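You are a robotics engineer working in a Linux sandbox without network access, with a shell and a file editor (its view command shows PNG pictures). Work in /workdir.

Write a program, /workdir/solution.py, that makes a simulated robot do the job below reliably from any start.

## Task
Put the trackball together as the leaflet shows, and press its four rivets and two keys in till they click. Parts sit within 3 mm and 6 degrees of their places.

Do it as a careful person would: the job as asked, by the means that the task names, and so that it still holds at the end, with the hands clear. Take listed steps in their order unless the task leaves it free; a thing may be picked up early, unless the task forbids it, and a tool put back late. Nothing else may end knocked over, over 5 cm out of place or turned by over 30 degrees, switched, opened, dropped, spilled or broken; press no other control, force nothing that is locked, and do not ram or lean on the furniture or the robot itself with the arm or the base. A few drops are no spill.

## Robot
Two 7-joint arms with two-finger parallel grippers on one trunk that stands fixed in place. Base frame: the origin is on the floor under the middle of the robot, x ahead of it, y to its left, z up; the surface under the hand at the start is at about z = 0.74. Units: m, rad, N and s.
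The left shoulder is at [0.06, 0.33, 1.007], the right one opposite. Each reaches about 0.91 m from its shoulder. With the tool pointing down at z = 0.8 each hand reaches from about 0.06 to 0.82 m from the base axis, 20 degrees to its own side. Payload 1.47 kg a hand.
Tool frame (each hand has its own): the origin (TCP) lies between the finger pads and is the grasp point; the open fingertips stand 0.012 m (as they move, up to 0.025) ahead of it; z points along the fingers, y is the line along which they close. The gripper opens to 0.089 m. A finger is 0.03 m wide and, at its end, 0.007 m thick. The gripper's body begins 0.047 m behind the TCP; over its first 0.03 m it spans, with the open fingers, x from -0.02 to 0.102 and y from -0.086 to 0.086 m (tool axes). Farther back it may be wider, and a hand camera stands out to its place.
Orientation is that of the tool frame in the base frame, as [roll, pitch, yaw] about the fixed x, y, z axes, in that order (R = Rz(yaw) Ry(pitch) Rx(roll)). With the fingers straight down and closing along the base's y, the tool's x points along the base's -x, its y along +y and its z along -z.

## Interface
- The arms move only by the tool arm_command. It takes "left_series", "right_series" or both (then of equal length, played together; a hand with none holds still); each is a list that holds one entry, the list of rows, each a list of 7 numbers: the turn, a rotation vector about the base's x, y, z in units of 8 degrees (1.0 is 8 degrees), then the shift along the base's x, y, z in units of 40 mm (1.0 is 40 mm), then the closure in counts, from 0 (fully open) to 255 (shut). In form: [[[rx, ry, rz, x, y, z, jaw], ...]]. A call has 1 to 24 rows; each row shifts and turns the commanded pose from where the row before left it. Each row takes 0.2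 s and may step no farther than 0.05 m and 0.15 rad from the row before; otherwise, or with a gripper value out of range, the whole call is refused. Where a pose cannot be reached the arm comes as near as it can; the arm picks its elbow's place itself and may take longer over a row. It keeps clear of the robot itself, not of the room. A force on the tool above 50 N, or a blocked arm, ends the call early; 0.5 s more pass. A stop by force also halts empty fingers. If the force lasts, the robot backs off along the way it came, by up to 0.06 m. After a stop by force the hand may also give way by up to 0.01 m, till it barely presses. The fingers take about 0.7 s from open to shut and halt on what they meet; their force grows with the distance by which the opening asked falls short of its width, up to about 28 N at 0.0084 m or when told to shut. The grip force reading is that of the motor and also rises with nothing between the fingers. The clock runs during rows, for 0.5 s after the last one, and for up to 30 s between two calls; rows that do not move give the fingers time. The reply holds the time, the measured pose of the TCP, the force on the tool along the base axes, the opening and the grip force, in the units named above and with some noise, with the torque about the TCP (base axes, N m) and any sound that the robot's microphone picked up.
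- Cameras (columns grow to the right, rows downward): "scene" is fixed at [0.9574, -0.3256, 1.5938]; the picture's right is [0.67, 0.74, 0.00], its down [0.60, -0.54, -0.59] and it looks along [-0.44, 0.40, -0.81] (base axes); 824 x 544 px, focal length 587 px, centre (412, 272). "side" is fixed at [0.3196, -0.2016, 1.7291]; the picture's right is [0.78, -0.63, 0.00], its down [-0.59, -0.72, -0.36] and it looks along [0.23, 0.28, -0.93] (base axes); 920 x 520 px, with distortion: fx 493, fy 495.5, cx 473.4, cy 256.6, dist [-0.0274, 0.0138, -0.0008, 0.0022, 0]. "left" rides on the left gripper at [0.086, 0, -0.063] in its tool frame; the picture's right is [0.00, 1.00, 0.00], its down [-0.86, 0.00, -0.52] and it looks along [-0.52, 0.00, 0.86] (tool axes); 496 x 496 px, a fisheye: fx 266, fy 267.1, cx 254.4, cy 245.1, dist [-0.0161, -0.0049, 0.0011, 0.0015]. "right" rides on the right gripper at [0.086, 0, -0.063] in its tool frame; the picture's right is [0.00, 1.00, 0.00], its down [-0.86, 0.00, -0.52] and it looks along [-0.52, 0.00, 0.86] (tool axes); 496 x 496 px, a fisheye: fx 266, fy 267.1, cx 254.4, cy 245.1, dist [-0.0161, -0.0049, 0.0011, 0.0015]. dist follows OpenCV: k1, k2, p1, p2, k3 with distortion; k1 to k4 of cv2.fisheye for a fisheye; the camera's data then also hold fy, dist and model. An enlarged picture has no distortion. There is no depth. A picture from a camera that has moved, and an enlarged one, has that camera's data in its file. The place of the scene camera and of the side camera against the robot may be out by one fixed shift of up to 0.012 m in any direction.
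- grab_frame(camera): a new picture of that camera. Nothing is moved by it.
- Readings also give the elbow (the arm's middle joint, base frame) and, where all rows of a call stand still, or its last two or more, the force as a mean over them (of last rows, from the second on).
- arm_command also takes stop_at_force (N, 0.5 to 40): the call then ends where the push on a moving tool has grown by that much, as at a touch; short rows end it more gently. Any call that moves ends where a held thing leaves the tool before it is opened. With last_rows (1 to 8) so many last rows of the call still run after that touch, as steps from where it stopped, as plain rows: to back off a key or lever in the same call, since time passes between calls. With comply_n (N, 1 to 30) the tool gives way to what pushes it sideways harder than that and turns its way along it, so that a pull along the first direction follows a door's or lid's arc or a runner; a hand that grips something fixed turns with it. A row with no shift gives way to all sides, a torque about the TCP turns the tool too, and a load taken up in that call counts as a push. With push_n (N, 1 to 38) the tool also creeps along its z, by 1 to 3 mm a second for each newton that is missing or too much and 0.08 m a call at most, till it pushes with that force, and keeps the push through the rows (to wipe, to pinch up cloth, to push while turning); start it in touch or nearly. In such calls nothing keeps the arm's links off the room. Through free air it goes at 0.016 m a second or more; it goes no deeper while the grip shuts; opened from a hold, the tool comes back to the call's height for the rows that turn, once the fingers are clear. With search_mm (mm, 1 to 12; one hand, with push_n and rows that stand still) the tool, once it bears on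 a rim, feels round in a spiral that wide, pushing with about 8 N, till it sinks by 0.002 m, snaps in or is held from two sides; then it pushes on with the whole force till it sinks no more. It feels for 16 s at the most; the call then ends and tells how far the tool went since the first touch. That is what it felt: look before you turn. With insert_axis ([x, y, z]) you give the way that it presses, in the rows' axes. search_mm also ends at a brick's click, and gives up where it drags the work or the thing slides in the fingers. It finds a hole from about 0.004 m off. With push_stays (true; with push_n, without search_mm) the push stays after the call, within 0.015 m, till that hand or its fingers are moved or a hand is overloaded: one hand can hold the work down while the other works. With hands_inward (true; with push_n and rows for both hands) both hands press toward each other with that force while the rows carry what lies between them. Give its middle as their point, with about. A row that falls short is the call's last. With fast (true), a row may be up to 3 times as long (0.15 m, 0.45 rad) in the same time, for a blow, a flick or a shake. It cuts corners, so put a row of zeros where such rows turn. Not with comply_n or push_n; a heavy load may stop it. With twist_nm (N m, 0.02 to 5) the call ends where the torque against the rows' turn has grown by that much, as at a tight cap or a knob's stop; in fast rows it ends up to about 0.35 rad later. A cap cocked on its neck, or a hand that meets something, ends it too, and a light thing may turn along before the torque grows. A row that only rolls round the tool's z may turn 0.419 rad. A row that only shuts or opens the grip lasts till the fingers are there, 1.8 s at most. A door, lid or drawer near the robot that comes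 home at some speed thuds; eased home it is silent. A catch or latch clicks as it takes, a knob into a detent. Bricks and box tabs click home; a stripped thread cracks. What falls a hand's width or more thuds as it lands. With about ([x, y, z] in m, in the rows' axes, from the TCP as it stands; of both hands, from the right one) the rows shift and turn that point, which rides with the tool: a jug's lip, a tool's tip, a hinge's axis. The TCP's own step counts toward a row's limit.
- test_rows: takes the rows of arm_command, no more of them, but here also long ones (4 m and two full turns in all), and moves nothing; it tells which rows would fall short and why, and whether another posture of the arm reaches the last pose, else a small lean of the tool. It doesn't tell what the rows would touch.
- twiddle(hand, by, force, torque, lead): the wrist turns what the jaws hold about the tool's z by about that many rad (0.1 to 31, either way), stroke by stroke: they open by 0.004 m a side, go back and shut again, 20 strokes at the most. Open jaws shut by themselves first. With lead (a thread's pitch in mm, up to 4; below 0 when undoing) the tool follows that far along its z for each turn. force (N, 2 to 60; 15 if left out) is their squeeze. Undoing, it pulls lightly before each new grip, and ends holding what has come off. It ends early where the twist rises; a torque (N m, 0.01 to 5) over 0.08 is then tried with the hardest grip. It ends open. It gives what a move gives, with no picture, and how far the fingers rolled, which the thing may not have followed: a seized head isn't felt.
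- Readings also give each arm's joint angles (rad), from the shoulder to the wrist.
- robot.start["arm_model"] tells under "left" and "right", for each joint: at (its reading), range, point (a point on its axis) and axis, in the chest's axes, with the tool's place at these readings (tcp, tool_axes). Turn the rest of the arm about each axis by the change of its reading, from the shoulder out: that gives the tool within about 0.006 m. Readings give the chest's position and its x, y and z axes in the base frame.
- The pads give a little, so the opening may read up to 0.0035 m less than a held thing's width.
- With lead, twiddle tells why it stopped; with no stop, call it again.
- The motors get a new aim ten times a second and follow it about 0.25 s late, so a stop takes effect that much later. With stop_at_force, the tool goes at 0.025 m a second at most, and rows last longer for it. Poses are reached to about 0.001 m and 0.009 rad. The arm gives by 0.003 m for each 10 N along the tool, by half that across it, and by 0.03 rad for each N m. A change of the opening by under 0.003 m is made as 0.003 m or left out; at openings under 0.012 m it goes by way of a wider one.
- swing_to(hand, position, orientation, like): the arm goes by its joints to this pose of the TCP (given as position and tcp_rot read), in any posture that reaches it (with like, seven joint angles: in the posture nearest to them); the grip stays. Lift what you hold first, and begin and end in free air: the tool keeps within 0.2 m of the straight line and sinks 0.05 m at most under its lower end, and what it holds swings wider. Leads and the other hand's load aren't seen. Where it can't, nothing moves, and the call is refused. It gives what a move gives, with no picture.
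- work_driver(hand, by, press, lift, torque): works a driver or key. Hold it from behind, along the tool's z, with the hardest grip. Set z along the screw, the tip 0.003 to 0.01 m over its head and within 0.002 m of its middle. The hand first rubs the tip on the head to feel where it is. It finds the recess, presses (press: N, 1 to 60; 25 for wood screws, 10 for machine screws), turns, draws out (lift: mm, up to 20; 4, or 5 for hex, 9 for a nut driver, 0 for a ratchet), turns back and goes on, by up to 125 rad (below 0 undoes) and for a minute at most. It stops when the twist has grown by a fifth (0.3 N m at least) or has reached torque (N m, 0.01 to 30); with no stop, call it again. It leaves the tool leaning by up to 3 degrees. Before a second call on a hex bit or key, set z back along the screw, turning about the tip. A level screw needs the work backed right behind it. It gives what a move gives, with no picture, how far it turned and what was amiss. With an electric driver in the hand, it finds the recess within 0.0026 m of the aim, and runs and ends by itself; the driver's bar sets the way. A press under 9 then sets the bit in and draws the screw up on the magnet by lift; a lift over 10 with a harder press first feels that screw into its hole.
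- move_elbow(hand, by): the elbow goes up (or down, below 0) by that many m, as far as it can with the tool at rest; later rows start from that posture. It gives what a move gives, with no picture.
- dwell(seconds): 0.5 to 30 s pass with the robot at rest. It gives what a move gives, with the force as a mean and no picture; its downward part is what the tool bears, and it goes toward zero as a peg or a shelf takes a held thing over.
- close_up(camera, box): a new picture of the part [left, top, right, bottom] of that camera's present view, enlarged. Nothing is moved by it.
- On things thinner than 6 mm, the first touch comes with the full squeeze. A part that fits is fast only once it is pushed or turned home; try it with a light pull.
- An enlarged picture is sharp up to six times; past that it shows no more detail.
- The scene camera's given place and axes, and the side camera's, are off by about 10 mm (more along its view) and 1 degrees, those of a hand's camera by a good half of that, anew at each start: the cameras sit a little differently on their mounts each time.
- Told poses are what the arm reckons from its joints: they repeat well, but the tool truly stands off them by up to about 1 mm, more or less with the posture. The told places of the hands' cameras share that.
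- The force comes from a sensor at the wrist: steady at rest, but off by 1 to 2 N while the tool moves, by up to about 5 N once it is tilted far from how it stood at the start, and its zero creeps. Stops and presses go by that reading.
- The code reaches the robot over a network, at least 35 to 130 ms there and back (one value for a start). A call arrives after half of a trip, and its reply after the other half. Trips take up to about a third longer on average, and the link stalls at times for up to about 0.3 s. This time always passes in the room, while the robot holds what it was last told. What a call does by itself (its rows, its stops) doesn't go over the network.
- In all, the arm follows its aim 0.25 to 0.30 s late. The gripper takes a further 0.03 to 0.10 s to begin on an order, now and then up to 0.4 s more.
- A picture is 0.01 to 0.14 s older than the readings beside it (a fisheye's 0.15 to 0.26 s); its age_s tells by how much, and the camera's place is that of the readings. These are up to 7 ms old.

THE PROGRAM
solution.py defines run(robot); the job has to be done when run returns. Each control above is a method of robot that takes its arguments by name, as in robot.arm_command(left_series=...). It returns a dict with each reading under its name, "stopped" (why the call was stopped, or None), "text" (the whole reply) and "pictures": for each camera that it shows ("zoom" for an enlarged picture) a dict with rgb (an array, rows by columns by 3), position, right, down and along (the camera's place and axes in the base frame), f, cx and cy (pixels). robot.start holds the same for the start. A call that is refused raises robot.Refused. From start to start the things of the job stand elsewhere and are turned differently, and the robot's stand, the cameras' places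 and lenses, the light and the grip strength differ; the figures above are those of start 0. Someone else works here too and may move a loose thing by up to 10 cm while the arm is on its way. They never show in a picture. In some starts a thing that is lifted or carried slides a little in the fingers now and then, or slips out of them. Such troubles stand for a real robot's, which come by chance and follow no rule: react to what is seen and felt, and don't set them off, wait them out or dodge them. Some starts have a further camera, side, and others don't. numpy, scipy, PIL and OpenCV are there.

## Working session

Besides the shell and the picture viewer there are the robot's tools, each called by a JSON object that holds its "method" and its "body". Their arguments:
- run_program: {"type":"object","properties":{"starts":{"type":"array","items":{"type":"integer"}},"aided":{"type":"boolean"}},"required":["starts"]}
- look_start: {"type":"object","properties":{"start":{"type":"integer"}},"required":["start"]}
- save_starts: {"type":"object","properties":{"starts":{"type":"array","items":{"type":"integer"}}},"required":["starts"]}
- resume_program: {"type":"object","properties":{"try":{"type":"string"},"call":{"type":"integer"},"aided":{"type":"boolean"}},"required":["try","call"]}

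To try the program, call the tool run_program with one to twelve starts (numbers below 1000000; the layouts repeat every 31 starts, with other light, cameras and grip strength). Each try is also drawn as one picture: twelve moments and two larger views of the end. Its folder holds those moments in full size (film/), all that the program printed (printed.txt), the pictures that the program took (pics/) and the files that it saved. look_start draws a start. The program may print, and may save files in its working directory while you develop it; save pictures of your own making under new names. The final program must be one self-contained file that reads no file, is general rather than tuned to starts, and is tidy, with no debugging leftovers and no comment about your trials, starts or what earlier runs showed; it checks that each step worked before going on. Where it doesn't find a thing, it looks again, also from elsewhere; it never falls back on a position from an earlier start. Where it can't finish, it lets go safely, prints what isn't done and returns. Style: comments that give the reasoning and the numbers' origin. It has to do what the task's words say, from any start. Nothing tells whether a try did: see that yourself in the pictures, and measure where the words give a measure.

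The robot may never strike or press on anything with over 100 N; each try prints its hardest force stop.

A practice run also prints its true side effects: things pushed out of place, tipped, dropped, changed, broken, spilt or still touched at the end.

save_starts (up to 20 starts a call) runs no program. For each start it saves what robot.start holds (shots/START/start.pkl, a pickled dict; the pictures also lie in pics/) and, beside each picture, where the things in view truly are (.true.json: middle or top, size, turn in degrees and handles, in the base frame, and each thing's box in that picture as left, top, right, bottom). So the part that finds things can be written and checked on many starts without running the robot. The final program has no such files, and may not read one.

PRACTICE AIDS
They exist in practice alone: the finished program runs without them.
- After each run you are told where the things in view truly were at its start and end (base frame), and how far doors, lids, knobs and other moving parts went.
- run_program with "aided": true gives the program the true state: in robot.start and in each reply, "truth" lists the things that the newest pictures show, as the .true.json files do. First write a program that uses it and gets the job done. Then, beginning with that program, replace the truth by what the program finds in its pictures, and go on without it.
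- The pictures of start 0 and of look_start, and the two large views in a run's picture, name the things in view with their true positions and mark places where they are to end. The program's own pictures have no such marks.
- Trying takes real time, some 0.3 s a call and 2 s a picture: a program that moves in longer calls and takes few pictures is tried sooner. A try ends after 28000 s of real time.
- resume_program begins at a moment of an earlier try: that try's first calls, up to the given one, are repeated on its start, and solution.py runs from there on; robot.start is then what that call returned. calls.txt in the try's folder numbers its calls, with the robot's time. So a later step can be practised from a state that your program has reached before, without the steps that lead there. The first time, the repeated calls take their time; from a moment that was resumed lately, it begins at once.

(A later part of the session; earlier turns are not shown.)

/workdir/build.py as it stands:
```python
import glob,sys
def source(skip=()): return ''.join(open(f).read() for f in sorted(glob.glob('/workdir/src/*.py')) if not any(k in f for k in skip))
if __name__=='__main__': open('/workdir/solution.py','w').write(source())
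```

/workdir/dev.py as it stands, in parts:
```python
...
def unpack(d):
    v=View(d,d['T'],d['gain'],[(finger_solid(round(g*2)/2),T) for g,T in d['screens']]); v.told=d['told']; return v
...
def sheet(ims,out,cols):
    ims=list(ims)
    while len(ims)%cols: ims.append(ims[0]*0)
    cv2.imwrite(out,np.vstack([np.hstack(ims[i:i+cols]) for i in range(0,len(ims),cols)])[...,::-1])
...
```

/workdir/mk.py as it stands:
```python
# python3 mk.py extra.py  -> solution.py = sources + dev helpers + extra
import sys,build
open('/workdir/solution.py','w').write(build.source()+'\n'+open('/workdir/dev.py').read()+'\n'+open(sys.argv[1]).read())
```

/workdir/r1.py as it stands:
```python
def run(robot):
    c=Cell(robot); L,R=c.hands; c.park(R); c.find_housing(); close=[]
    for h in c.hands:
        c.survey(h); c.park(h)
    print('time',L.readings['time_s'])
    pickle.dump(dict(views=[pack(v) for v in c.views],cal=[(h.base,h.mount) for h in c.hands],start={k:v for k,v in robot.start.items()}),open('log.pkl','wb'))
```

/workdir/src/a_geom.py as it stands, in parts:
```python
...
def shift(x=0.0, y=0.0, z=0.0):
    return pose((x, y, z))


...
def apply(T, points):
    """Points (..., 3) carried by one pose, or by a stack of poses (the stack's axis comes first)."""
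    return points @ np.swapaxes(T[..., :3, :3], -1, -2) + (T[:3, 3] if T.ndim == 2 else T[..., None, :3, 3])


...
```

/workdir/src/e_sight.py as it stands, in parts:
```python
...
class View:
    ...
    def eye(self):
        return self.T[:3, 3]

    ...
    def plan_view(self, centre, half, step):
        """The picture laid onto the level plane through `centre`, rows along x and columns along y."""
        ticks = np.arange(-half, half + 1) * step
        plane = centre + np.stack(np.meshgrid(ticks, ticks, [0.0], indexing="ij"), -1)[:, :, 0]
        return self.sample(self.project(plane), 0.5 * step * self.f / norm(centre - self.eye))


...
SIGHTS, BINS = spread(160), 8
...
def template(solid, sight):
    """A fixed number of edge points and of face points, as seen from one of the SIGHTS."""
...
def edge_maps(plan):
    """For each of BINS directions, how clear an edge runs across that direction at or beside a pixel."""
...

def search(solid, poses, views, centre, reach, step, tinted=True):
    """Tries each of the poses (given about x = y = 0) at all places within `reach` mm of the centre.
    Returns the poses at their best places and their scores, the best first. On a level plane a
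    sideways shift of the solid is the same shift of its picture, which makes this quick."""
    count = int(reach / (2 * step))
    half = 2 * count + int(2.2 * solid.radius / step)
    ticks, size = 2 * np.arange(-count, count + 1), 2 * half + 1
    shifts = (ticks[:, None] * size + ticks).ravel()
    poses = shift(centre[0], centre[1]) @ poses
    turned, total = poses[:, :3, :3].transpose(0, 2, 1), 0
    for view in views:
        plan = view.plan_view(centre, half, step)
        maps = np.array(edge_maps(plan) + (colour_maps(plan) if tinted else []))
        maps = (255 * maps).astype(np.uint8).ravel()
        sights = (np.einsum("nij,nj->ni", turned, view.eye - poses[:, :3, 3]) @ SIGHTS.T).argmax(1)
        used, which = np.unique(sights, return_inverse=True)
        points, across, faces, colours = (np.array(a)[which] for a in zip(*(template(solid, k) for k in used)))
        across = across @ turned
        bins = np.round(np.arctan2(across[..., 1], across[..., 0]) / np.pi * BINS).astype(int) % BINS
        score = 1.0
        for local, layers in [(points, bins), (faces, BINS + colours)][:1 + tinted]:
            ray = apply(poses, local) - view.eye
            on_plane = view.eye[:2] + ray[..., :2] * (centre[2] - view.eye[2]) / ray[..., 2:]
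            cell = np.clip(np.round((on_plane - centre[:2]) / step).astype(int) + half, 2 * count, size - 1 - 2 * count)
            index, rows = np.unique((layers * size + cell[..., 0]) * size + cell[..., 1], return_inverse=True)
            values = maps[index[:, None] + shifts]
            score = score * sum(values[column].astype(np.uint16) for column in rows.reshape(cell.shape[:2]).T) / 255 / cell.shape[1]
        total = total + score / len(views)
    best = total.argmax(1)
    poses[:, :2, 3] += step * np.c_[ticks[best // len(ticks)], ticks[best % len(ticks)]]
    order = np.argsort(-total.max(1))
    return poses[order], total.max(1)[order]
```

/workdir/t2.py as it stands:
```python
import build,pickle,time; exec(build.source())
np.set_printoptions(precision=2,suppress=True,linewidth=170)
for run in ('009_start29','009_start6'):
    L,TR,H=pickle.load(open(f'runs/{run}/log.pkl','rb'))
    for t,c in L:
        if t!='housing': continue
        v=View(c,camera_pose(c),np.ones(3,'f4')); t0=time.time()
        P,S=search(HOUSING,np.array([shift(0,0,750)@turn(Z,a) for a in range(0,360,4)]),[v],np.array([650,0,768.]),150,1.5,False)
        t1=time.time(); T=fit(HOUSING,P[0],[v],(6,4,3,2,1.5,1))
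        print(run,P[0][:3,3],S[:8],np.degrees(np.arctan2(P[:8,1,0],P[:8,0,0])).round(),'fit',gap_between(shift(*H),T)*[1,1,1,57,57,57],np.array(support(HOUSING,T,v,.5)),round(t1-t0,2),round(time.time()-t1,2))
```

{"method": "run_program", "body": {"starts": [4,5,6,22]}}

```text
start 4: the program ran to its end; ended at 63 s after 71 calls; force stops 0; side effects: none; picture: runs/015_start4/film.png
truly, at the start (base frame, m): encoder roller middle [0.605, 0.323, 0.751], turned 114.0 degrees; encoder roller middle [0.654, 0.233, 0.76], turned 80.0 degrees; idler roller middle [0.632, 0.064, 0.76], turned 128.0 degrees; optical sensor middle [0.474, 0.094, 0.747], turned -130.0 degrees; optical sensor middle [0.768, 0.11, 0.766], turned -88.0 degrees; click switch middle [0.804, 0.144, 0.755], turned 143.0 degrees; click switch middle [0.821, 0.204, 0.75], turned 9.0 degrees; yellow ball middle [0.542, -0.092, 0.779], turned 88.0 degrees; trackball cover middle [0.695, -0.25, 0.766], turned -171.0 degrees; push rivet middle [0.594, -0.39, 0.751], turned -86.0 degrees; push rivet middle [0.541, -0.177, 0.757], turned -63.0 degrees; push rivet middle [0.567, -0.265, 0.757], turned -91.0 degrees; push rivet middle [0.702, -0.368, 0.757], turned -46.0 degrees; click key middle [0.535, -0.23, 0.76], turned -90.0 degrees; click key middle [0.647, -0.4, 0.753], turned -38.0 degrees; trackball kit board middle [0.645, -0.06, 0.752], turned -90.0 degrees
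truly, at the end (base frame, m): encoder roller middle [0.605, 0.323, 0.751], turned 114.0 degrees; encoder roller middle [0.654, 0.233, 0.76], turned 80.0 degrees; idler roller middle [0.632, 0.064, 0.76], turned 128.0 degrees; optical sensor middle [0.474, 0.094, 0.747], turned -130.0 degrees; optical sensor middle [0.768, 0.11, 0.766], turned -88.0 degrees; click switch middle [0.804, 0.144, 0.755], turned 143.0 degrees; click switch middle [0.821, 0.204, 0.75], turned 9.0 degrees; yellow ball middle [0.542, -0.092, 0.779], turned 88.0 degrees; trackball cover middle [0.695, -0.25, 0.766], turned -171.0 degrees; push rivet middle [0.594, -0.39, 0.751], turned -86.0 degrees; push rivet middle [0.541, -0.177, 0.757], turned -63.0 degrees; push rivet middle [0.567, -0.265, 0.757], turned -91.0 degrees; push rivet middle [0.702, -0.368, 0.757], turned -46.0 degrees; click key middle [0.535, -0.23, 0.76], turned -90.0 degrees; click key middle [0.647, -0.4, 0.753], turned -38.0 degrees
left [-1.32  2.8   3.33 -0.    0.   -0.    0.78 -2.92  1.89 -0.   -0.   -0.  ] [[-0.14 -0.11  0.06  0.15 -0.15  0.09]
 [ 0.19 -0.02 -0.07 -0.46 -0.66  0.36]
 [ 0.09 -0.01 -0.04  0.24  0.49 -0.14]
 [-0.13  0.14  0.04  0.25 -0.37 -0.3 ]]
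right [-0.68  5.63  5.48 -0.    0.   -0.01 -1.06 -0.71 -7.57  0.   -0.01 -0.  ] [[ 0.04 -0.01 -0.05  0.12  0.22  0.09]
 [-0.05 -0.08  0.08  0.26 -0.15  0.12]
 [-0.06  0.11 -0.06  0.44 -0.19 -0.11]
 [ 0.07 -0.02  0.04 -0.45 -0.72 -0.1 ]]
time 62.9

start 5: the program did not end by itself; ended at 6 s after 7 calls; force stops 0; side effects: none; picture: runs/015_start5/film.png
truly, at the start (base frame, m): encoder roller middle [0.604, 0.141, 0.76], turned 108.0 degrees; encoder roller middle [0.542, 0.187, 0.755], turned 7.0 degrees; idler roller middle [0.571, 0.302, 0.758], turned -79.0 degrees; optical sensor middle [0.602, 0.027, 0.766], turned -33.0 degrees; optical sensor middle [0.858, 0.286, 0.756], turned 59.0 degrees; click switch middle [0.607, 0.218, 0.76], turned 170.0 degrees; click switch middle [0.835, 0.202, 0.76], turned 9.0 degrees; yellow ball middle [0.721, 0.317, 0.779], turned -67.0 degrees; trackball cover middle [0.75, -0.165, 0.766], turned -90.0 degrees; push rivet middle [0.589, -0.109, 0.757], turned -8.0 degrees; push rivet middle [0.64, -0.071, 0.757], turned -152.0 degrees; push rivet middle [0.606, -0.189, 0.757], turned -54.0 degrees; push rivet middle [0.604, -0.051, 0.757], turned 178.0 degrees; click key middle [0.742, -0.301, 0.753], turned 14.0 degrees; click key middle [0.586, -0.304, 0.753], turned 17.0 degrees; trackball kit board middle [0.695, 0.04, 0.752], turned -90.0 degrees
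truly, at the end (base frame, m): encoder roller middle [0.604, 0.141, 0.76], turned 108.0 degrees; encoder roller middle [0.542, 0.187, 0.755], turned 7.0 degrees; idler roller middle [0.571, 0.302, 0.758], turned -79.0 degrees; optical sensor middle [0.602, 0.027, 0.766], turned -33.0 degrees; optical sensor middle [0.858, 0.286, 0.756], turned 59.0 degrees; click switch middle [0.607, 0.218, 0.76], turned 170.0 degrees; click switch middle [0.835, 0.202, 0.76], turned 9.0 degrees; yellow ball middle [0.721, 0.317, 0.779], turned -67.0 degrees; trackball cover middle [0.75, -0.165, 0.766], turned -90.0 degrees; push rivet middle [0.589, -0.109, 0.757], turned -8.0 degrees; push rivet middle [0.64, -0.071, 0.757], turned -152.0 degrees; push rivet middle [0.606, -0.189, 0.757], turned -54.0 degrees; push rivet middle [0.604, -0.051, 0.757], turned 178.0 degrees; click key middle [0.742, -0.301, 0.753], turned 14.0 degrees; click key middle [0.586, -0.304, 0.753], turned 17.0 degrees; trackball housing middle [0.72, 0.04, 0.777], turned -90.0 degrees

start 6: the program ran to its end; ended at 63 s after 69 calls; force stops 0; side effects: none; picture: runs/015_start6/film.png
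truly, at the start (base frame, m): encoder roller middle [0.901, 0.2, 0.751], turned 80.0 degrees; encoder roller middle [0.564, 0.447, 0.751], turned 69.0 degrees; idler roller middle [0.556, -0.005, 0.758], turned -73.0 degrees; optical sensor middle [0.616, 0.186, 0.766], turned 52.0 degrees; optical sensor middle [0.559, 0.241, 0.766], turned -20.0 degrees; click switch middle [0.825, 0.262, 0.76], turned -9.0 degrees; click switch middle [0.58, 0.042, 0.76], turned 109.0 degrees; yellow ball middle [0.694, 0.197, 0.779], turned 164.0 degrees; trackball cover middle [0.768, -0.206, 0.766], turned 103.0 degrees; push rivet middle [0.64, -0.099, 0.761], turned -90.0 degrees; push rivet middle [0.623, -0.271, 0.757], turned -100.0 degrees; push rivet middle [0.621, -0.064, 0.757], turned -83.0 degrees; push rivet middle [0.583, -0.304, 0.746], turned -95.0 degrees; click key middle [0.599, -0.193, 0.76], turned -158.0 degrees; click key middle [0.643, -0.314, 0.75], turned -15.0 degrees; trackball kit board middle [0.695, 0.04, 0.752], turned -90.0 degrees
truly, at the end (base frame, m): encoder roller middle [0.901, 0.2, 0.751], turned 80.0 degrees; encoder roller middle [0.564, 0.447, 0.751], turned 69.0 degrees; idler roller middle [0.556, -0.005, 0.758], turned -73.0 degrees; optical sensor middle [0.616, 0.186, 0.766], turned 52.0 degrees; optical sensor middle [0.559, 0.241, 0.766], turned -20.0 degrees; click switch middle [0.825, 0.262, 0.76], turned -9.0 degrees; click switch middle [0.58, 0.042, 0.76], turned 109.0 degrees; yellow ball middle [0.694, 0.197, 0.779], turned 164.0 degrees; trackball cover middle [0.768, -0.206, 0.766], turned 103.0 degrees; push rivet middle [0.64, -0.099, 0.761], turned -90.0 degrees; push rivet middle [0.623, -0.271, 0.757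], turned -100.0 degrees; push rivet middle [0.621, -0.064, 0.757], turned -83.0 degrees; push rivet middle [0.583, -0.304, 0.746], turned -95.0 degrees; click key middle [0.599, -0.193, 0.76], turned -158.0 degrees; click key middle [0.643, -0.314, 0.75], turned -15.0 degrees
left [ 4.79 -1.59  1.32  0.    0.    0.    0.35 -3.69 -1.74 -0.    0.    0.01] [[ 0.19  0.01 -0.24  0.06  0.36 -0.27]
 [-0.27  0.12  0.34 -0.33  0.63  0.08]
 [ 0.15 -0.13 -0.07 -0.5  -0.18  0.34]
 [-0.06  0.   -0.03  0.21 -1.39 -0.15]]
right [ 6.94 -1.91  2.16  0.   -0.    0.    5.24 -1.58  1.85  0.   -0.    0.  ] [[ 0.11  0.   -0.3   0.61 -0.56  0.34]
 [ 0.07 -0.09  0.09  0.41  1.02  0.78]
 [-0.15  0.03 -0.1  -0.19  0.64 -0.58]
 [-0.03  0.05  0.31 -1.07 -0.24 -0.54]]
time 63.1

start 22: the program did not end by itself; ended at 7 s after 7 calls; force stops 0; side effects: none; picture: runs/015_start22/film.png
truly, at the start (base frame, m): encoder roller middle [0.733, 0.071, 0.76], turned -91.0 degrees; encoder roller middle [0.683, 0.308, 0.76], turned 14.0 degrees; idler roller middle [0.633, 0.244, 0.758], turned -28.0 degrees; optical sensor middle [0.762, 0.253, 0.756], turned 87.0 degrees; optical sensor middle [0.451, 0.2, 0.766], turned 29.0 degrees; click switch middle [0.419, 0.081, 0.75], turned 49.0 degrees; click switch middle [0.426, 0.04, 0.75], turned -3.0 degrees; yellow ball middle [0.49, 0.085, 0.779], turned 123.0 degrees; trackball cover middle [0.65, -0.165, 0.766], turned -90.0 degrees; push rivet middle [0.481, -0.203, 0.757], turned -59.0 degrees; push rivet middle [0.624, -0.27, 0.757], turned 142.0 degrees; push rivet middle [0.535, -0.065, 0.757], turned -125.0 degrees; push rivet middle [0.497, -0.262, 0.757], turned 67.0 degrees; click key middle [0.573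, -0.321, 0.75], turned 84.0 degrees; click key middle [0.506, -0.322, 0.75], turned -122.0 degrees; trackball housing middle [0.62, 0.04, 0.777], turned -90.0 degrees
truly, at the end (base frame, m): encoder roller middle [0.733, 0.071, 0.76], turned -91.0 degrees; encoder roller middle [0.683, 0.308, 0.76], turned 14.0 degrees; idler roller middle [0.633, 0.244, 0.758], turned -28.0 degrees; optical sensor middle [0.762, 0.253, 0.756], turned 87.0 degrees; optical sensor middle [0.451, 0.2, 0.766], turned 29.0 degrees; click switch middle [0.419, 0.081, 0.75], turned 49.0 degrees; click switch middle [0.426, 0.04, 0.75], turned -3.0 degrees; yellow ball middle [0.49, 0.085, 0.779], turned 123.0 degrees; trackball cover middle [0.65, -0.165, 0.766], turned -90.0 degrees; push rivet middle [0.481, -0.203, 0.757], turned -59.0 degrees; push rivet middle [0.624, -0.27, 0.757], turned 142.0 degrees; push rivet middle [0.535, -0.065, 0.757], turned -125.0 degrees; push rivet middle [0.497, -0.262, 0.757], turned 67.0 degrees; click key middle [0.573, -0.321, 0.75], turned 84.0 degrees; click key middle [0.506, -0.322, 0.75], turned -122.0 degrees; trackball housing middle [0.62, 0.04, 0.777], turned -90.0 degrees
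```

```bash
cd /workdir; ls -la --time-style=full-iso runs/015_*/printed.txt; cat runs/015_start5/printed.txt; cat /sys/fs/cgroup/memory.events /sys/fs/cgroup/memory.max 2>/dev/null; /usr/bin/time -v python3 t2.py 2>&1 | grep -E "Maximum res" ; python3 - <<'E'
s=open('src/e_sight.py').read()
i=s.index('def search(')
s=s[:i]+'''def search(solid, poses, views, centre, reach, step, tinted=True):
    """Tries each of the poses (given about x = y = 0) at every second pixel within `reach` mm of the
    centre. Returns the poses at their best places and their scores, the best first. On a level
    plane a sideways shift of the solid is the same shift of its picture, which makes this quick."""
    count = int(reach / (2 * step))
    border, side = int(2.2 * solid.radius / step), 2 * count + 1
    poses = shift(centre[0], centre[1]) @ poses
    turned, total = poses[:, :3, :3].transpose(0, 2, 1), 0
    for view in views:
        plan = view.plan_view(centre, 2 * count + border + 1, step)[1:, 1:]
        maps = (255 * np.array(edge_maps(plan) + (colour_maps(plan) if tinted else []))).astype(np.uint8)
        phases = np.array([[maps[:, a::2, b::2] for b in (0, 1)] for a in (0, 1)])
        windows = np.lib.stride_tricks.sliding_window_view(phases, (side, side), axis=(3, 4))
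        sights = (np.einsum("nij,nj->ni", turned, view.eye - poses[:, :3, 3]) @ SIGHTS.T).argmax(1)
        used, which = np.unique(sights, return_inverse=True)
        points, across, faces, colours = (np.array(a)[which] for a in zip(*(template(solid, k) for k in used)))
        across = across @ turned
        bins = np.round(np.arctan2(across[..., 1], across[..., 0]) / np.pi * BINS).astype(int) % BINS
        score = np.float32(1 / len(views))
        for local, layers in [(points, bins), (faces, BINS + colours)][:1 + tinted]:
            ray = apply(poses, local) - view.eye
            on_plane = view.eye[:2] + ray[..., :2] * (centre[2] - view.eye[2]) / ray[..., 2:]
            cells = np.clip(np.round((on_plane - centre[:2]) / step).astype(int) + border, 0, 2 * border)
            summed = np.zeros((len(poses), side, side), np.uint16)
            for layer, i, j in zip(layers.T, *cells.T):
                summed += windows[i % 2, j % 2, layer, i // 2, j // 2]
            score = score * summed / np.float32(255 * layers.shape[1])
        total = total + score.reshape(len(poses), -1)
    poses[:, :2, 3] += 2 * step * (np.c_[np.divmod(total.argmax(1), side)] - count)
    order = np.argsort(-total.max(1))
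    return poses[order], total.max(1)[order]
'''
open('src/e_sight.py','w').write(s)
E
python3 -c "
import resource
exec(open('t2.py').read()); print(resource.getrusage(0).ru_maxrss/1e3,'MB')" | tail -4
```

```text
-rw-r--r-- 1 agent agent   0 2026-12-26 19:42:14.483482733 +0000 runs/015_start22/printed.txt
-rw-r--r-- 1 agent agent 483 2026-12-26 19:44:39.283212712 +0000 runs/015_start4/printed.txt
-rw-r--r-- 1 agent agent   0 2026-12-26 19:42:14.148934295 +0000 runs/015_start5/printed.txt
-rw-r--r-- 1 agent agent 483 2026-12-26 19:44:35.020939444 +0000 runs/015_start6/printed.txt
009_start6 [719.  33. 750.] [0.79 0.78 0.74 0.65 0.63 0.52 0.52 0.51] [  0.   4.  -4.  -8.   8. 180. -88. -84.] fit [-0.33 -5.55  2.89  0.   -0.05  0.05] [   0.78 1537.  ] 0.12 0.15
009_start6 [713.  36. 750.] [0.77 0.74 0.72 0.58 0.57 0.53 0.53 0.5 ] [   0.    4.   -4.   -8.    8.  180. -176.  176.] fit [-5.81 -3.59  1.9  -0.1  -0.06  0.02] [   0.78 1464.  ] 0.12 0.14
009_start6 [713.  42. 750.] [0.74 0.66 0.65 0.55 0.53 0.51 0.48 0.47] [   0.    4.   -4.   -8.    8.  180.  -88. -176.] fit [-5.03  3.4   2.61 -0.23  0.03  0.01] [   0.78 1485.  ] 0.11 0.14
168.9 MB
```

```bash
cd /workdir; sed -i '/print(hand.side, x.round/d' src/k_cell.py; python3 mk.py r1.py; df -h . | tail -1
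```

```text
/dev/vda        252G  2.1G   80G   3% /
```

{"method": "run_program", "body": {"starts": [1,2,3,5,7,8,9,10,11,12,13,22]}}

```text
start 1: the program ran to its end; ended at 61 s after 73 calls; force stops 0; side effects: none; picture: runs/016_start1/film.png
truly, at the start (base frame, m): encoder roller middle [0.475, 0.231, 0.76], turned 77.0 degrees; encoder roller middle [0.773, 0.248, 0.75], turned 98.0 degrees; idler roller middle [0.557, 0.091, 0.758], turned -6.0 degrees; optical sensor middle [0.733, 0.032, 0.766], turned 12.0 degrees; optical sensor middle [0.738, -0.046, 0.766], turned -91.0 degrees; click switch middle [0.722, -0.007, 0.76], turned -18.0 degrees; click switch middle [0.551, 0.299, 0.76], turned -150.0 degrees; yellow ball middle [0.499, -0.075, 0.779], turned -82.0 degrees; trackball cover middle [0.667, -0.317, 0.766], turned -56.0 degrees; push rivet middle [0.58, -0.177, 0.757], turned -120.0 degrees; push rivet middle [0.602, -0.124, 0.757], turned -11.0 degrees; push rivet middle [0.509, -0.144, 0.757], turned 113.0 degrees; push rivet middle [0.521, -0.359, 0.745], turned 81.0 degrees; click key middle [0.664, -0.146, 0.76], turned -121.0 degrees; click key middle [0.504, -0.282, 0.76], turned 141.0 degrees; trackball housing middle [0.62, -0.01, 0.777], turned -90.0 degrees
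truly, at the end (base frame, m): encoder roller middle [0.475, 0.231, 0.76], turned 77.0 degrees; encoder roller middle [0.773, 0.248, 0.75], turned 98.0 degrees; idler roller middle [0.557, 0.091, 0.758], turned -6.0 degrees; optical sensor middle [0.733, 0.032, 0.766], turned 12.0 degrees; optical sensor middle [0.738, -0.046, 0.766], turned -91.0 degrees; click switch middle [0.722, -0.007, 0.76], turned -18.0 degrees; click switch middle [0.551, 0.299, 0.76], turned -150.0 degrees; yellow ball middle [0.499, -0.075, 0.779], turned -82.0 degrees; trackball cover middle [0.667, -0.317, 0.766], turned -56.0 degrees; push rivet middle [0.58, -0.177, 0.757], turned -120.0 degrees; push rivet middle [0.602, -0.124, 0.757], turned -11.0 degrees; push rivet middle [0.509, -0.144, 0.757], turned 113.0 degrees; push rivet middle [0.521, -0.359, 0.745], turned 81.0 degrees; click key middle [0.664, -0.146, 0.76], turned -121.0 degrees; click key middle [0.504, -0.282, 0.76], turned 141.0 degrees
time 61.4

start 2: the program ran to its end; ended at 55 s after 69 calls; force stops 0; side effects: none; picture: runs/016_start2/film.png
truly, at the start (base frame, m): encoder roller middle [0.556, 0.131, 0.76], turned -137.0 degrees; encoder roller middle [0.622, 0.11, 0.761], turned 123.0 degrees; idler roller middle [0.474, 0.076, 0.748], turned 69.0 degrees; optical sensor middle [0.549, 0.22, 0.766], turned 97.0 degrees; optical sensor middle [0.551, 0.285, 0.766], turned -175.0 degrees; click switch middle [0.628, 0.249, 0.76], turned -36.0 degrees; click switch middle [0.506, -0.079, 0.76], turned 173.0 degrees; yellow ball middle [0.544, -0.01, 0.779], turned 176.0 degrees; trackball cover middle [0.717, -0.213, 0.766], turned 79.0 degrees; push rivet middle [0.608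, -0.327, 0.757], turned 72.0 degrees; push rivet middle [0.529, -0.295, 0.757], turned 31.0 degrees; push rivet middle [0.636, -0.356, 0.746], turned 34.0 degrees; push rivet middle [0.566, -0.366, 0.746], turned 38.0 degrees; click key middle [0.529, -0.154, 0.76], turned -177.0 degrees; click key middle [0.535, -0.25, 0.76], turned -90.0 degrees
truly, at the end (base frame, m): encoder roller middle [0.556, 0.131, 0.76], turned -137.0 degrees; encoder roller middle [0.622, 0.11, 0.761], turned 123.0 degrees; idler roller middle [0.474, 0.076, 0.748], turned 69.0 degrees; optical sensor middle [0.549, 0.22, 0.766], turned 97.0 degrees; optical sensor middle [0.551, 0.285, 0.766], turned -175.0 degrees; click switch middle [0.628, 0.249, 0.76], turned -36.0 degrees; click switch middle [0.506, -0.079, 0.76], turned 173.0 degrees; yellow ball middle [0.544, -0.01, 0.779], turned 176.0 degrees; trackball cover middle [0.717, -0.213, 0.766], turned 79.0 degrees; push rivet middle [0.608, -0.327, 0.757], turned 72.0 degrees; push rivet middle [0.529, -0.295, 0.757], turned 31.0 degrees; push rivet middle [0.636, -0.356, 0.746], turned 34.0 degrees; push rivet middle [0.566, -0.366, 0.746], turned 38.0 degrees; click key middle [0.529, -0.154, 0.76], turned -177.0 degrees; click key middle [0.535, -0.25, 0.76], turned -90.0 degrees
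time 54.7

start 3: the program ran to its end; ended at 61 s after 73 calls; force stops 0; side effects: none; picture: runs/016_start3/film.png
truly, at the start (base frame, m): encoder roller middle [0.462, 0.417, 0.755], turned -42.0 degrees; encoder roller middle [0.551, 0.351, 0.76], turned -161.0 degrees; idler roller middle [0.405, 0.073, 0.748], turned -47.0 degrees; optical sensor middle [0.454, 0.058, 0.766], turned -10.0 degrees; optical sensor middle [0.464, 0.322, 0.766], turned -133.0 degrees; click switch middle [0.576, 0.261, 0.76], turned -72.0 degrees; click switch middle [0.738, 0.285, 0.76], turned -140.0 degrees; yellow ball middle [0.496, 0.212, 0.779], turned -61.0 degrees; trackball cover middle [0.657, -0.166, 0.766], turned 67.0 degrees; push rivet middle [0.495, -0.022, 0.757], turned -54.0 degrees; push rivet middle [0.489, -0.182, 0.757], turned -61.0 degrees; push rivet middle [0.577, -0.028, 0.757], turned 53.0 degrees; push rivet middle [0.67, -0.009, 0.757], turned 74.0 degrees; click key middle [0.51, -0.13, 0.76], turned -126.0 degrees; click key middle [0.51, -0.244, 0.755], turned 134.0 degrees; trackball housing middle [0.62, 0.09, 0.777], turned -90.0 degrees
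truly, at the end (base frame, m): encoder roller middle [0.462, 0.417, 0.755], turned -42.0 degrees; encoder roller middle [0.551, 0.351, 0.76], turned -161.0 degrees; idler roller middle [0.405, 0.073, 0.748], turned -47.0 degrees; optical sensor middle [0.454, 0.058, 0.766], turned -10.0 degrees; optical sensor middle [0.464, 0.322, 0.766], turned -133.0 degrees; click switch middle [0.576, 0.261, 0.76], turned -72.0 degrees; click switch middle [0.738, 0.285, 0.76], turned -140.0 degrees; yellow ball middle [0.496, 0.212, 0.779], turned -61.0 degrees; trackball cover middle [0.657, -0.166, 0.766], turned 67.0 degrees; push rivet middle [0.495, -0.022, 0.757], turned -54.0 degrees; push rivet middle [0.489, -0.182, 0.757], turned -61.0 degrees; push rivet middle [0.577, -0.028, 0.757], turned 53.0 degrees; push rivet middle [0.67, -0.009, 0.757], turned 74.0 degrees; click key middle [0.51, -0.13, 0.76], turned -126.0 degrees; click key middle [0.51, -0.244, 0.755], turned 134.0 degrees
time 60.9

start 5: the program ran to its end; ended at 58 s after 71 calls; force stops 0; side effects: none; picture: runs/016_start5/film.png
truly, at the start (base frame, m): encoder roller middle [0.604, 0.141, 0.76], turned 108.0 degrees; encoder roller middle [0.542, 0.187, 0.755], turned 7.0 degrees; idler roller middle [0.571, 0.302, 0.758], turned -79.0 degrees; optical sensor middle [0.602, 0.027, 0.766], turned -33.0 degrees; optical sensor middle [0.858, 0.286, 0.756], turned 59.0 degrees; click switch middle [0.607, 0.218, 0.76], turned 170.0 degrees; click switch middle [0.835, 0.202, 0.76], turned 9.0 degrees; yellow ball middle [0.721, 0.317, 0.779], turned -67.0 degrees; trackball cover middle [0.75, -0.165, 0.766], turned -90.0 degrees; push rivet middle [0.589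, -0.109, 0.757], turned -8.0 degrees; push rivet middle [0.64, -0.071, 0.757], turned -152.0 degrees; push rivet middle [0.606, -0.189, 0.757], turned -54.0 degrees; push rivet middle [0.604, -0.051, 0.757], turned 178.0 degrees; click key middle [0.742, -0.301, 0.753], turned 14.0 degrees; click key middle [0.586, -0.304, 0.753], turned 17.0 degrees; trackball kit board middle [0.695, 0.04, 0.752], turned -90.0 degrees
truly, at the end (base frame, m): encoder roller middle [0.604, 0.141, 0.76], turned 108.0 degrees; encoder roller middle [0.542, 0.187, 0.755], turned 7.0 degrees; idler roller middle [0.571, 0.302, 0.758], turned -79.0 degrees; optical sensor middle [0.602, 0.027, 0.766], turned -33.0 degrees; optical sensor middle [0.858, 0.286, 0.756], turned 59.0 degrees; click switch middle [0.607, 0.218, 0.76], turned 170.0 degrees; click switch middle [0.835, 0.202, 0.76], turned 9.0 degrees; yellow ball middle [0.721, 0.317, 0.779], turned -67.0 degrees; trackball cover middle [0.75, -0.165, 0.766], turned -90.0 degrees; push rivet middle [0.589, -0.109, 0.757], turned -8.0 degrees; push rivet middle [0.64, -0.071, 0.757], turned -152.0 degrees; push rivet middle [0.606, -0.189, 0.757], turned -54.0 degrees; push rivet middle [0.604, -0.051, 0.757], turned 178.0 degrees; click key middle [0.742, -0.301, 0.753], turned 14.0 degrees; click key middle [0.586, -0.304, 0.753], turned 17.0 degrees
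time 58.3

start 7: the program ran to its end; ended at 59 s after 71 calls; force stops 0; side effects: none; picture: runs/016_start7/film.png
truly, at the start (base frame, m): encoder roller middle [0.562, 0.105, 0.76], turned 34.0 degrees; encoder roller middle [0.647, 0.193, 0.76], turned -118.0 degrees; idler roller middle [0.56, 0.28, 0.748], turned 178.0 degrees; optical sensor middle [0.557, 0.05, 0.766], turned -104.0 degrees; optical sensor middle [0.671, 0.043, 0.766], turned 160.0 degrees; click switch middle [0.651, 0.097, 0.76], turned 55.0 degrees; click switch middle [0.548, 0.198, 0.76], turned 69.0 degrees; yellow ball middle [0.827, 0.227, 0.769], turned -81.0 degrees; trackball cover middle [0.7, -0.265, 0.766], turned -90.0 degrees; push rivet middle [0.57, -0.42, 0.746], turned -174.0 degrees; push rivet middle [0.506, -0.406, 0.747], turned 41.0 degrees; push rivet middle [0.621, -0.424, 0.745], turned -148.0 degrees; push rivet middle [0.537, -0.181, 0.757], turned -27.0 degrees; click key middle [0.546, -0.301, 0.76], turned 60.0 degrees; click key middle [0.64, -0.378, 0.76], turned 55.0 degrees
truly, at the end (base frame, m): encoder roller middle [0.562, 0.105, 0.76], turned 34.0 degrees; encoder roller middle [0.647, 0.193, 0.76], turned -118.0 degrees; idler roller middle [0.56, 0.28, 0.748], turned 178.0 degrees; optical sensor middle [0.557, 0.05, 0.766], turned -104.0 degrees; optical sensor middle [0.671, 0.043, 0.766], turned 160.0 degrees; click switch middle [0.651, 0.097, 0.76], turned 55.0 degrees; click switch middle [0.548, 0.198, 0.76], turned 69.0 degrees; yellow ball middle [0.827, 0.227, 0.769], turned -81.0 degrees; trackball cover middle [0.7, -0.265, 0.766], turned -90.0 degrees; push rivet middle [0.57, -0.42, 0.746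], turned -174.0 degrees; push rivet middle [0.506, -0.406, 0.747], turned 41.0 degrees; push rivet middle [0.621, -0.424, 0.745], turned -148.0 degrees; push rivet middle [0.537, -0.181, 0.757], turned -27.0 degrees; click key middle [0.546, -0.301, 0.76], turned 60.0 degrees; click key middle [0.64, -0.378, 0.76], turned 55.0 degrees
time 59.4

start 8: the program ran to its end; ended at 54 s after 73 calls; force stops 0; side effects: none; picture: runs/016_start8/film.png
truly, at the start (base frame, m): encoder roller middle [0.603, 0.204, 0.76], turned -87.0 degrees; encoder roller middle [0.698, 0.042, 0.755], turned -169.0 degrees; idler roller middle [0.459, 0.337, 0.748], turned -73.0 degrees; optical sensor middle [0.72, 0.213, 0.747], turned -73.0 degrees; optical sensor middle [0.721, 0.255, 0.756], turned -130.0 degrees; click switch middle [0.411, 0.269, 0.76], turned -2.0 degrees; click switch middle [0.437, 0.143, 0.76], turned -34.0 degrees; yellow ball middle [0.396, -0.098, 0.779], turned 21.0 degrees; trackball cover middle [0.617, -0.2, 0.766], turned -29.0 degrees; push rivet middle [0.49, -0.149, 0.761], turned -90.0 degrees; push rivet middle [0.461, -0.222, 0.757], turned 50.0 degrees; push rivet middle [0.499, -0.342, 0.746], turned -70.0 degrees; push rivet middle [0.46, -0.104, 0.757], turned 6.0 degrees; click key middle [0.439, -0.28, 0.76], turned 3.0 degrees; click key middle [0.468, -0.368, 0.75], turned 109.0 degrees; trackball housing middle [0.57, -0.01, 0.777], turned -90.0 degrees
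truly, at the end (base frame, m): encoder roller middle [0.603, 0.204, 0.76], turned -87.0 degrees; encoder roller middle [0.698, 0.042, 0.755], turned -169.0 degrees; idler roller middle [0.459, 0.337, 0.748], turned -73.0 degrees; optical sensor middle [0.72, 0.213, 0.747], turned -73.0 degrees; optical sensor middle [0.721, 0.255, 0.756], turned -130.0 degrees; click switch middle [0.411, 0.269, 0.76], turned -2.0 degrees; click switch middle [0.437, 0.143, 0.76], turned -34.0 degrees; yellow ball middle [0.396, -0.098, 0.779], turned 21.0 degrees; trackball cover middle [0.617, -0.2, 0.766], turned -29.0 degrees; push rivet middle [0.49, -0.149, 0.761], turned -90.0 degrees; push rivet middle [0.461, -0.222, 0.757], turned 50.0 degrees; push rivet middle [0.499, -0.342, 0.746], turned -70.0 degrees; push rivet middle [0.46, -0.104, 0.757], turned 6.0 degrees; click key middle [0.439, -0.28, 0.76], turned 3.0 degrees; click key middle [0.468, -0.368, 0.75], turned 109.0 degrees
time 54.3

start 9: the program ran to its end; ended at 61 s after 71 calls; force stops 0; side effects: none; picture: runs/016_start9/film.png
truly, at the start (base frame, m): encoder roller middle [0.6, 0.431, 0.75], turned 46.0 degrees; encoder roller middle [0.658, 0.272, 0.76], turned -164.0 degrees; idler roller middle [0.504, 0.165, 0.748], turned 97.0 degrees; optical sensor middle [0.745, 0.275, 0.766], turned 86.0 degrees; optical sensor middle [0.825, 0.174, 0.766], turned 53.0 degrees; click switch middle [0.825, 0.348, 0.76], turned -79.0 degrees; click switch middle [0.595, 0.276, 0.76], turned -7.0 degrees; yellow ball middle [0.519, 0.022, 0.769], turned -6.0 degrees; trackball cover middle [0.777, -0.111, 0.766], turned 91.0 degrees; push rivet middle [0.594, -0.2, 0.757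], turned -172.0 degrees; push rivet middle [0.6, -0.149, 0.757], turned -41.0 degrees; push rivet middle [0.722, -0.248, 0.745], turned -42.0 degrees; push rivet middle [0.674, -0.255, 0.745], turned -87.0 degrees; click key middle [0.585, -0.08, 0.76], turned -90.0 degrees; click key middle [0.603, -0.006, 0.76], turned -158.0 degrees; trackball kit board middle [0.695, 0.09, 0.752], turned -90.0 degrees
truly, at the end (base frame, m): encoder roller middle [0.6, 0.431, 0.75], turned 46.0 degrees; encoder roller middle [0.658, 0.272, 0.76], turned -164.0 degrees; idler roller middle [0.504, 0.165, 0.748], turned 97.0 degrees; optical sensor middle [0.745, 0.275, 0.766], turned 86.0 degrees; optical sensor middle [0.825, 0.174, 0.766], turned 53.0 degrees; click switch middle [0.825, 0.348, 0.76], turned -79.0 degrees; click switch middle [0.595, 0.276, 0.76], turned -7.0 degrees; yellow ball middle [0.519, 0.022, 0.769], turned -6.0 degrees; trackball cover middle [0.777, -0.111, 0.766], turned 91.0 degrees; push rivet middle [0.594, -0.2, 0.757], turned -172.0 degrees; push rivet middle [0.6, -0.149, 0.757], turned -41.0 degrees; push rivet middle [0.722, -0.248, 0.745], turned -42.0 degrees; push rivet middle [0.674, -0.255, 0.745], turned -87.0 degrees; click key middle [0.585, -0.08, 0.76], turned -90.0 degrees; click key middle [0.603, -0.006, 0.76], turned -158.0 degrees
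time 61.2

start 10: the program ran to its end; ended at 61 s after 71 calls; force stops 0; side effects: none; picture: runs/016_start10/film.png
truly, at the start (base frame, m): encoder roller middle [0.549, 0.264, 0.756], turned 104.0 degrees; encoder roller middle [0.486, -0.008, 0.756], turned 173.0 degrees; idler roller middle [0.614, 0.277, 0.748], turned 152.0 degrees; optical sensor middle [0.54, 0.169, 0.766], turned 60.0 degrees; optical sensor middle [0.738, 0.101, 0.766], turned -13.0 degrees; click switch middle [0.803, 0.088, 0.75], turned -89.0 degrees; click switch middle [0.468, 0.057, 0.75], turned 105.0 degrees; yellow ball middle [0.547, -0.092, 0.779], turned -100.0 degrees; trackball cover middle [0.7, -0.265, 0.766], turned -90.0 degrees; push rivet middle [0.588, -0.421, 0.745], turned 110.0 degrees; push rivet middle [0.583, -0.166, 0.757], turned 10.0 degrees; push rivet middle [0.665, -0.386, 0.75], turned -89.0 degrees; push rivet middle [0.54, -0.397, 0.746], turned 19.0 degrees; click key middle [0.554, -0.208, 0.76], turned -7.0 degrees; click key middle [0.541, -0.265, 0.76], turned -18.0 degrees; trackball housing middle [0.67, -0.06, 0.777], turned -90.0 degrees
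truly, at the end (base frame, m): encoder roller middle [0.549, 0.264, 0.756], turned 104.0 degrees; encoder roller middle [0.486, -0.008, 0.756], turned 173.0 degrees; idler roller middle [0.614, 0.277, 0.748], turned 152.0 degrees; optical sensor middle [0.54, 0.169, 0.766], turned 60.0 degrees; optical sensor middle [0.738, 0.101, 0.766], turned -13.0 degrees; click switch middle [0.803, 0.088, 0.75], turned -89.0 degrees; click switch middle [0.468, 0.057, 0.75], turned 105.0 degrees; yellow ball middle [0.547, -0.092, 0.779], turned -100.0 degrees; trackball cover middle [0.7, -0.265, 0.766], turned -90.0 degrees; push rivet middle [0.588, -0.421, 0.745], turned 110.0 degrees; push rivet middle [0.583, -0.166, 0.757], turned 10.0 degrees; push rivet middle [0.665, -0.386, 0.75], turned -89.0 degrees; push rivet middle [0.54, -0.397, 0.746], turned 19.0 degrees; click key middle [0.554, -0.208, 0.76], turned -7.0 degrees; click key middle [0.541, -0.265, 0.76], turned -18.0 degrees
time 61.0

start 11: the program ran to its end; ended at 59 s after 73 calls; force stops 0; side effects: none; picture: runs/016_start11/film.png
truly, at the start (base frame, m): encoder roller middle [0.808, 0.22, 0.751], turned -16.0 degrees; encoder roller middle [0.519, 0.27, 0.755], turned -42.0 degrees; idler roller middle [0.612, 0.213, 0.758], turned 94.0 degrees; optical sensor middle [0.477, 0.063, 0.766], turned 2.0 degrees; optical sensor middle [0.465, 0.126, 0.766], turned -85.0 degrees; click switch middle [0.582, 0.25, 0.76], turned 112.0 degrees; click switch middle [0.756, 0.263, 0.75], turned -52.0 degrees; yellow ball middle [0.56, 0.132, 0.779], turned 3.0 degrees; trackball cover middle [0.65, -0.265, 0.766], turned -90.0 degrees; push rivet middle [0.532, -0.175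, 0.757], turned -92.0 degrees; push rivet middle [0.693, -0.168, 0.757], turned -112.0 degrees; push rivet middle [0.48, -0.38, 0.757], turned -26.0 degrees; push rivet middle [0.493, -0.147, 0.757], turned -98.0 degrees; click key middle [0.591, -0.387, 0.757], turned -37.0 degrees; click key middle [0.478, -0.212, 0.76], turned 36.0 degrees; trackball housing middle [0.62, -0.06, 0.777], turned -90.0 degrees
truly, at the end (base frame, m): encoder roller middle [0.808, 0.22, 0.751], turned -16.0 degrees; encoder roller middle [0.519, 0.27, 0.755], turned -42.0 degrees; idler roller middle [0.612, 0.213, 0.758], turned 94.0 degrees; optical sensor middle [0.477, 0.063, 0.766], turned 2.0 degrees; optical sensor middle [0.465, 0.126, 0.766], turned -85.0 degrees; click switch middle [0.582, 0.25, 0.76], turned 112.0 degrees; click switch middle [0.756, 0.263, 0.75], turned -52.0 degrees; yellow ball middle [0.56, 0.132, 0.779], turned 3.0 degrees; trackball cover middle [0.65, -0.265, 0.766], turned -90.0 degrees; push rivet middle [0.532, -0.175, 0.757], turned -92.0 degrees; push rivet middle [0.693, -0.168, 0.757], turned -112.0 degrees; push rivet middle [0.48, -0.38, 0.757], turned -26.0 degrees; push rivet middle [0.493, -0.147, 0.757], turned -98.0 degrees; click key middle [0.591, -0.387, 0.757], turned -37.0 degrees; click key middle [0.478, -0.212, 0.76], turned 36.0 degrees
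time 58.8

start 12: the program ran to its end; ended at 60 s after 73 calls; force stops 0; side effects: none; picture: runs/016_start12/film.png
truly, at the start (base frame, m): encoder roller middle [0.707, 0.327, 0.75], turned -167.0 degrees; encoder roller middle [0.44, -0.061, 0.756], turned -142.0 degrees; idler roller middle [0.73, 0.25, 0.758], turned -141.0 degrees; optical sensor middle [0.476, 0.206, 0.766], turned 4.0 degrees; optical sensor middle [0.762, 0.145, 0.756], turned -85.0 degrees; click switch middle [0.433, 0.203, 0.75], turned -44.0 degrees; click switch middle [0.395, -0.012, 0.75], turned 94.0 degrees; yellow ball middle [0.472, 0.106, 0.779], turned 81.0 degrees; trackball cover middle [0.654, -0.24, 0.766], turned -105.0 degrees; push rivet middle [0.516, -0.258, 0.757], turned 37.0 degrees; push rivet middle [0.705, -0.119, 0.757], turned -105.0 degrees; push rivet middle [0.626, -0.114, 0.757], turned -26.0 degrees; push rivet middle [0.484, -0.204, 0.757], turned 25.0 degrees; click key middle [0.489, -0.315, 0.76], turned -151.0 degrees; click key middle [0.485, -0.25, 0.76], turned -90.0 degrees; trackball housing middle [0.62, -0.01, 0.777], turned -90.0 degrees
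truly, at the end (base frame, m): encoder roller middle [0.707, 0.327, 0.75], turned -167.0 degrees; encoder roller middle [0.44, -0.061, 0.756], turned -142.0 degrees; idler roller middle [0.73, 0.25, 0.758], turned -141.0 degrees; optical sensor middle [0.476, 0.206, 0.766], turned 4.0 degrees; optical sensor middle [0.762, 0.145, 0.756], turned -85.0 degrees; click switch middle [0.433, 0.203, 0.75], turned -44.0 degrees; click switch middle [0.395, -0.012, 0.75], turned 94.0 degrees; yellow ball middle [0.472, 0.106, 0.779], turned 81.0 degrees; trackball cover middle [0.654, -0.24, 0.766], turned -105.0 degrees; push rivet middle [0.516, -0.258, 0.757], turned 37.0 degrees; push rivet middle [0.705, -0.119, 0.757], turned -105.0 degrees; push rivet middle [0.626, -0.114, 0.757], turned -26.0 degrees; push rivet middle [0.484, -0.204, 0.757], turned 25.0 degrees; click key middle [0.489, -0.315, 0.76], turned -151.0 degrees; click key middle [0.485, -0.25, 0.76], turned -90.0 degrees
time 60.0

start 13: the program ran to its end; ended at 62 s after 71 calls; force stops 0; side effects: none; picture: runs/016_start13/film.png
truly, at the start (base frame, m): encoder roller middle [0.55, 0.033, 0.76], turned 1.0 degrees; encoder roller middle [0.546, 0.093, 0.76], turned 111.0 degrees; idler roller middle [0.522, 0.186, 0.758], turned 50.0 degrees; optical sensor middle [0.503, 0.248, 0.766], turned -121.0 degrees; optical sensor middle [0.755, 0.132, 0.766], turned 101.0 degrees; click switch middle [0.663, 0.219, 0.76], turned -58.0 degrees; click switch middle [0.667, 0.104, 0.76], turned -2.0 degrees; yellow ball middle [0.518, -0.065, 0.779], turned 13.0 degrees; trackball cover middle [0.7, -0.265, 0.766], turned -90.0 degrees; push rivet middle [0.698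, -0.366, 0.757], turned -19.0 degrees; push rivet middle [0.583, -0.401, 0.745], turned -173.0 degrees; push rivet middle [0.733, -0.155, 0.757], turned 179.0 degrees; push rivet middle [0.533, -0.4, 0.746], turned 22.0 degrees; click key middle [0.544, -0.179, 0.76], turned 125.0 degrees; click key middle [0.535, -0.3, 0.76], turned -90.0 degrees; trackball housing middle [0.67, -0.06, 0.777], turned -90.0 degrees
truly, at the end (base frame, m): encoder roller middle [0.55, 0.033, 0.76], turned 1.0 degrees; encoder roller middle [0.546, 0.093, 0.76], turned 111.0 degrees; idler roller middle [0.522, 0.186, 0.758], turned 50.0 degrees; optical sensor middle [0.503, 0.248, 0.766], turned -121.0 degrees; optical sensor middle [0.755, 0.132, 0.766], turned 101.0 degrees; click switch middle [0.663, 0.219, 0.76], turned -58.0 degrees; click switch middle [0.667, 0.104, 0.76], turned -2.0 degrees; yellow ball middle [0.518, -0.065, 0.779], turned 13.0 degrees; trackball cover middle [0.7, -0.265, 0.766], turned -90.0 degrees; push rivet middle [0.698, -0.366, 0.757], turned -19.0 degrees; push rivet middle [0.583, -0.401, 0.745], turned -173.0 degrees; push rivet middle [0.733, -0.155, 0.757], turned 179.0 degrees; push rivet middle [0.533, -0.4, 0.746], turned 22.0 degrees; click key middle [0.544, -0.179, 0.76], turned 125.0 degrees; click key middle [0.535, -0.3, 0.76], turned -90.0 degrees
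time 62.0

start 22: the program ran to its end; ended at 59 s after 73 calls; force stops 0; side effects: none; picture: runs/016_start22/film.png
truly, at the start (base frame, m): encoder roller middle [0.733, 0.071, 0.76], turned -91.0 degrees; encoder roller middle [0.683, 0.308, 0.76], turned 14.0 degrees; idler roller middle [0.633, 0.244, 0.758], turned -28.0 degrees; optical sensor middle [0.762, 0.253, 0.756], turned 87.0 degrees; optical sensor middle [0.451, 0.2, 0.766], turned 29.0 degrees; click switch middle [0.419, 0.081, 0.75], turned 49.0 degrees; click switch middle [0.426, 0.04, 0.75], turned -3.0 degrees; yellow ball middle [0.49, 0.085, 0.779], turned 123.0 degrees; trackball cover middle [0.65, -0.165, 0.766], turned -90.0 degrees; push rivet middle [0.481, -0.203, 0.757], turned -59.0 degrees; push rivet middle [0.624, -0.27, 0.757], turned 142.0 degrees; push rivet middle [0.535, -0.065, 0.757], turned -125.0 degrees; push rivet middle [0.497, -0.262, 0.757], turned 67.0 degrees; click key middle [0.573, -0.321, 0.75], turned 84.0 degrees; click key middle [0.506, -0.322, 0.75], turned -122.0 degrees; trackball housing middle [0.62, 0.04, 0.777], turned -90.0 degrees
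truly, at the end (base frame, m): encoder roller middle [0.733, 0.071, 0.76], turned -91.0 degrees; encoder roller middle [0.683, 0.308, 0.76], turned 14.0 degrees; idler roller middle [0.633, 0.244, 0.758], turned -28.0 degrees; optical sensor middle [0.762, 0.253, 0.756], turned 87.0 degrees; optical sensor middle [0.451, 0.2, 0.766], turned 29.0 degrees; click switch middle [0.419, 0.081, 0.75], turned 49.0 degrees; click switch middle [0.426, 0.04, 0.75], turned -3.0 degrees; yellow ball middle [0.49, 0.085, 0.779], turned 123.0 degrees; trackball cover middle [0.65, -0.165, 0.766], turned -90.0 degrees; push rivet middle [0.481, -0.203, 0.757], turned -59.0 degrees; push rivet middle [0.624, -0.27, 0.757], turned 142.0 degrees; push rivet middle [0.535, -0.065, 0.757], turned -125.0 degrees; push rivet middle [0.497, -0.262, 0.757], turned 67.0 degrees; click key middle [0.573, -0.321, 0.75], turned 84.0 degrees; click key middle [0.506, -0.322, 0.75], turned -122.0 degrees
time 58.7
```

```bash
cd /workdir; ls -la --time-style=full-iso runs/016_*/printed.txt | cut -c40-; du -sh runs
```

```text
19:49:32.952950333 +0000 runs/016_start1/printed.txt
19:50:13.192951804 +0000 runs/016_start10/printed.txt
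19:51:02.912953621 +0000 runs/016_start11/printed.txt
19:50:12.224951768 +0000 runs/016_start12/printed.txt
19:49:26.356950092 +0000 runs/016_start13/printed.txt
19:49:18.850015178 +0000 runs/016_start2/printed.txt
19:50:51.488953203 +0000 runs/016_start22/printed.txt
19:49:18.052949788 +0000 runs/016_start3/printed.txt
19:51:03.277912234 +0000 runs/016_start5/printed.txt
19:50:18.736952006 +0000 runs/016_start7/printed.txt
19:50:56.024953369 +0000 runs/016_start8/printed.txt
19:50:19.527024852 +0000 runs/016_start9/printed.txt
1.2G	runs
```

```bash
cd /workdir && cat > data.py <<'E'
import glob,re
RUNS={int(re.search(r'start(\d+)',f)[1]):f for f in sorted(glob.glob('/workdir/runs/01[5-9]_start*/log.pkl'))}
def load(s):
    D=pickle.load(open(RUNS[s],'rb')); return D,[unpack(d) for d in D['views']]
E
cat > t4.py <<'E'
import build,sys; exec(build.source()); exec(open('dev.py').read()); exec(open('data.py').read())
A=[];B=[]
for s in sorted(RUNS):
    D,V=load(s)
    l=V[2].plan_view(np.array([0,0,0.]),700,.7); r=V[6].plan_view(np.array([0,0,0.]),700,.7)
    l[:,:600]=r[:,:600]; l=l[330:1100][::-1,::-1]; A.append(l.astype('u1'))
    l=V[0].plan_view(np.array([0,0,-10.]),260,2.); r=V[4].plan_view(np.array([0,0,-10.]),260,2.); l[:,:260]=r[:,:260]; B.append(l[250:420][::-1,::-1].astype('u1'))
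cv2.imwrite('v/m0.png',np.median(A,0).astype('u1')[...,::-1]); sheet(B,'v/m1.png',3)
E
python3 t4.py
```

```text
(no output)
```

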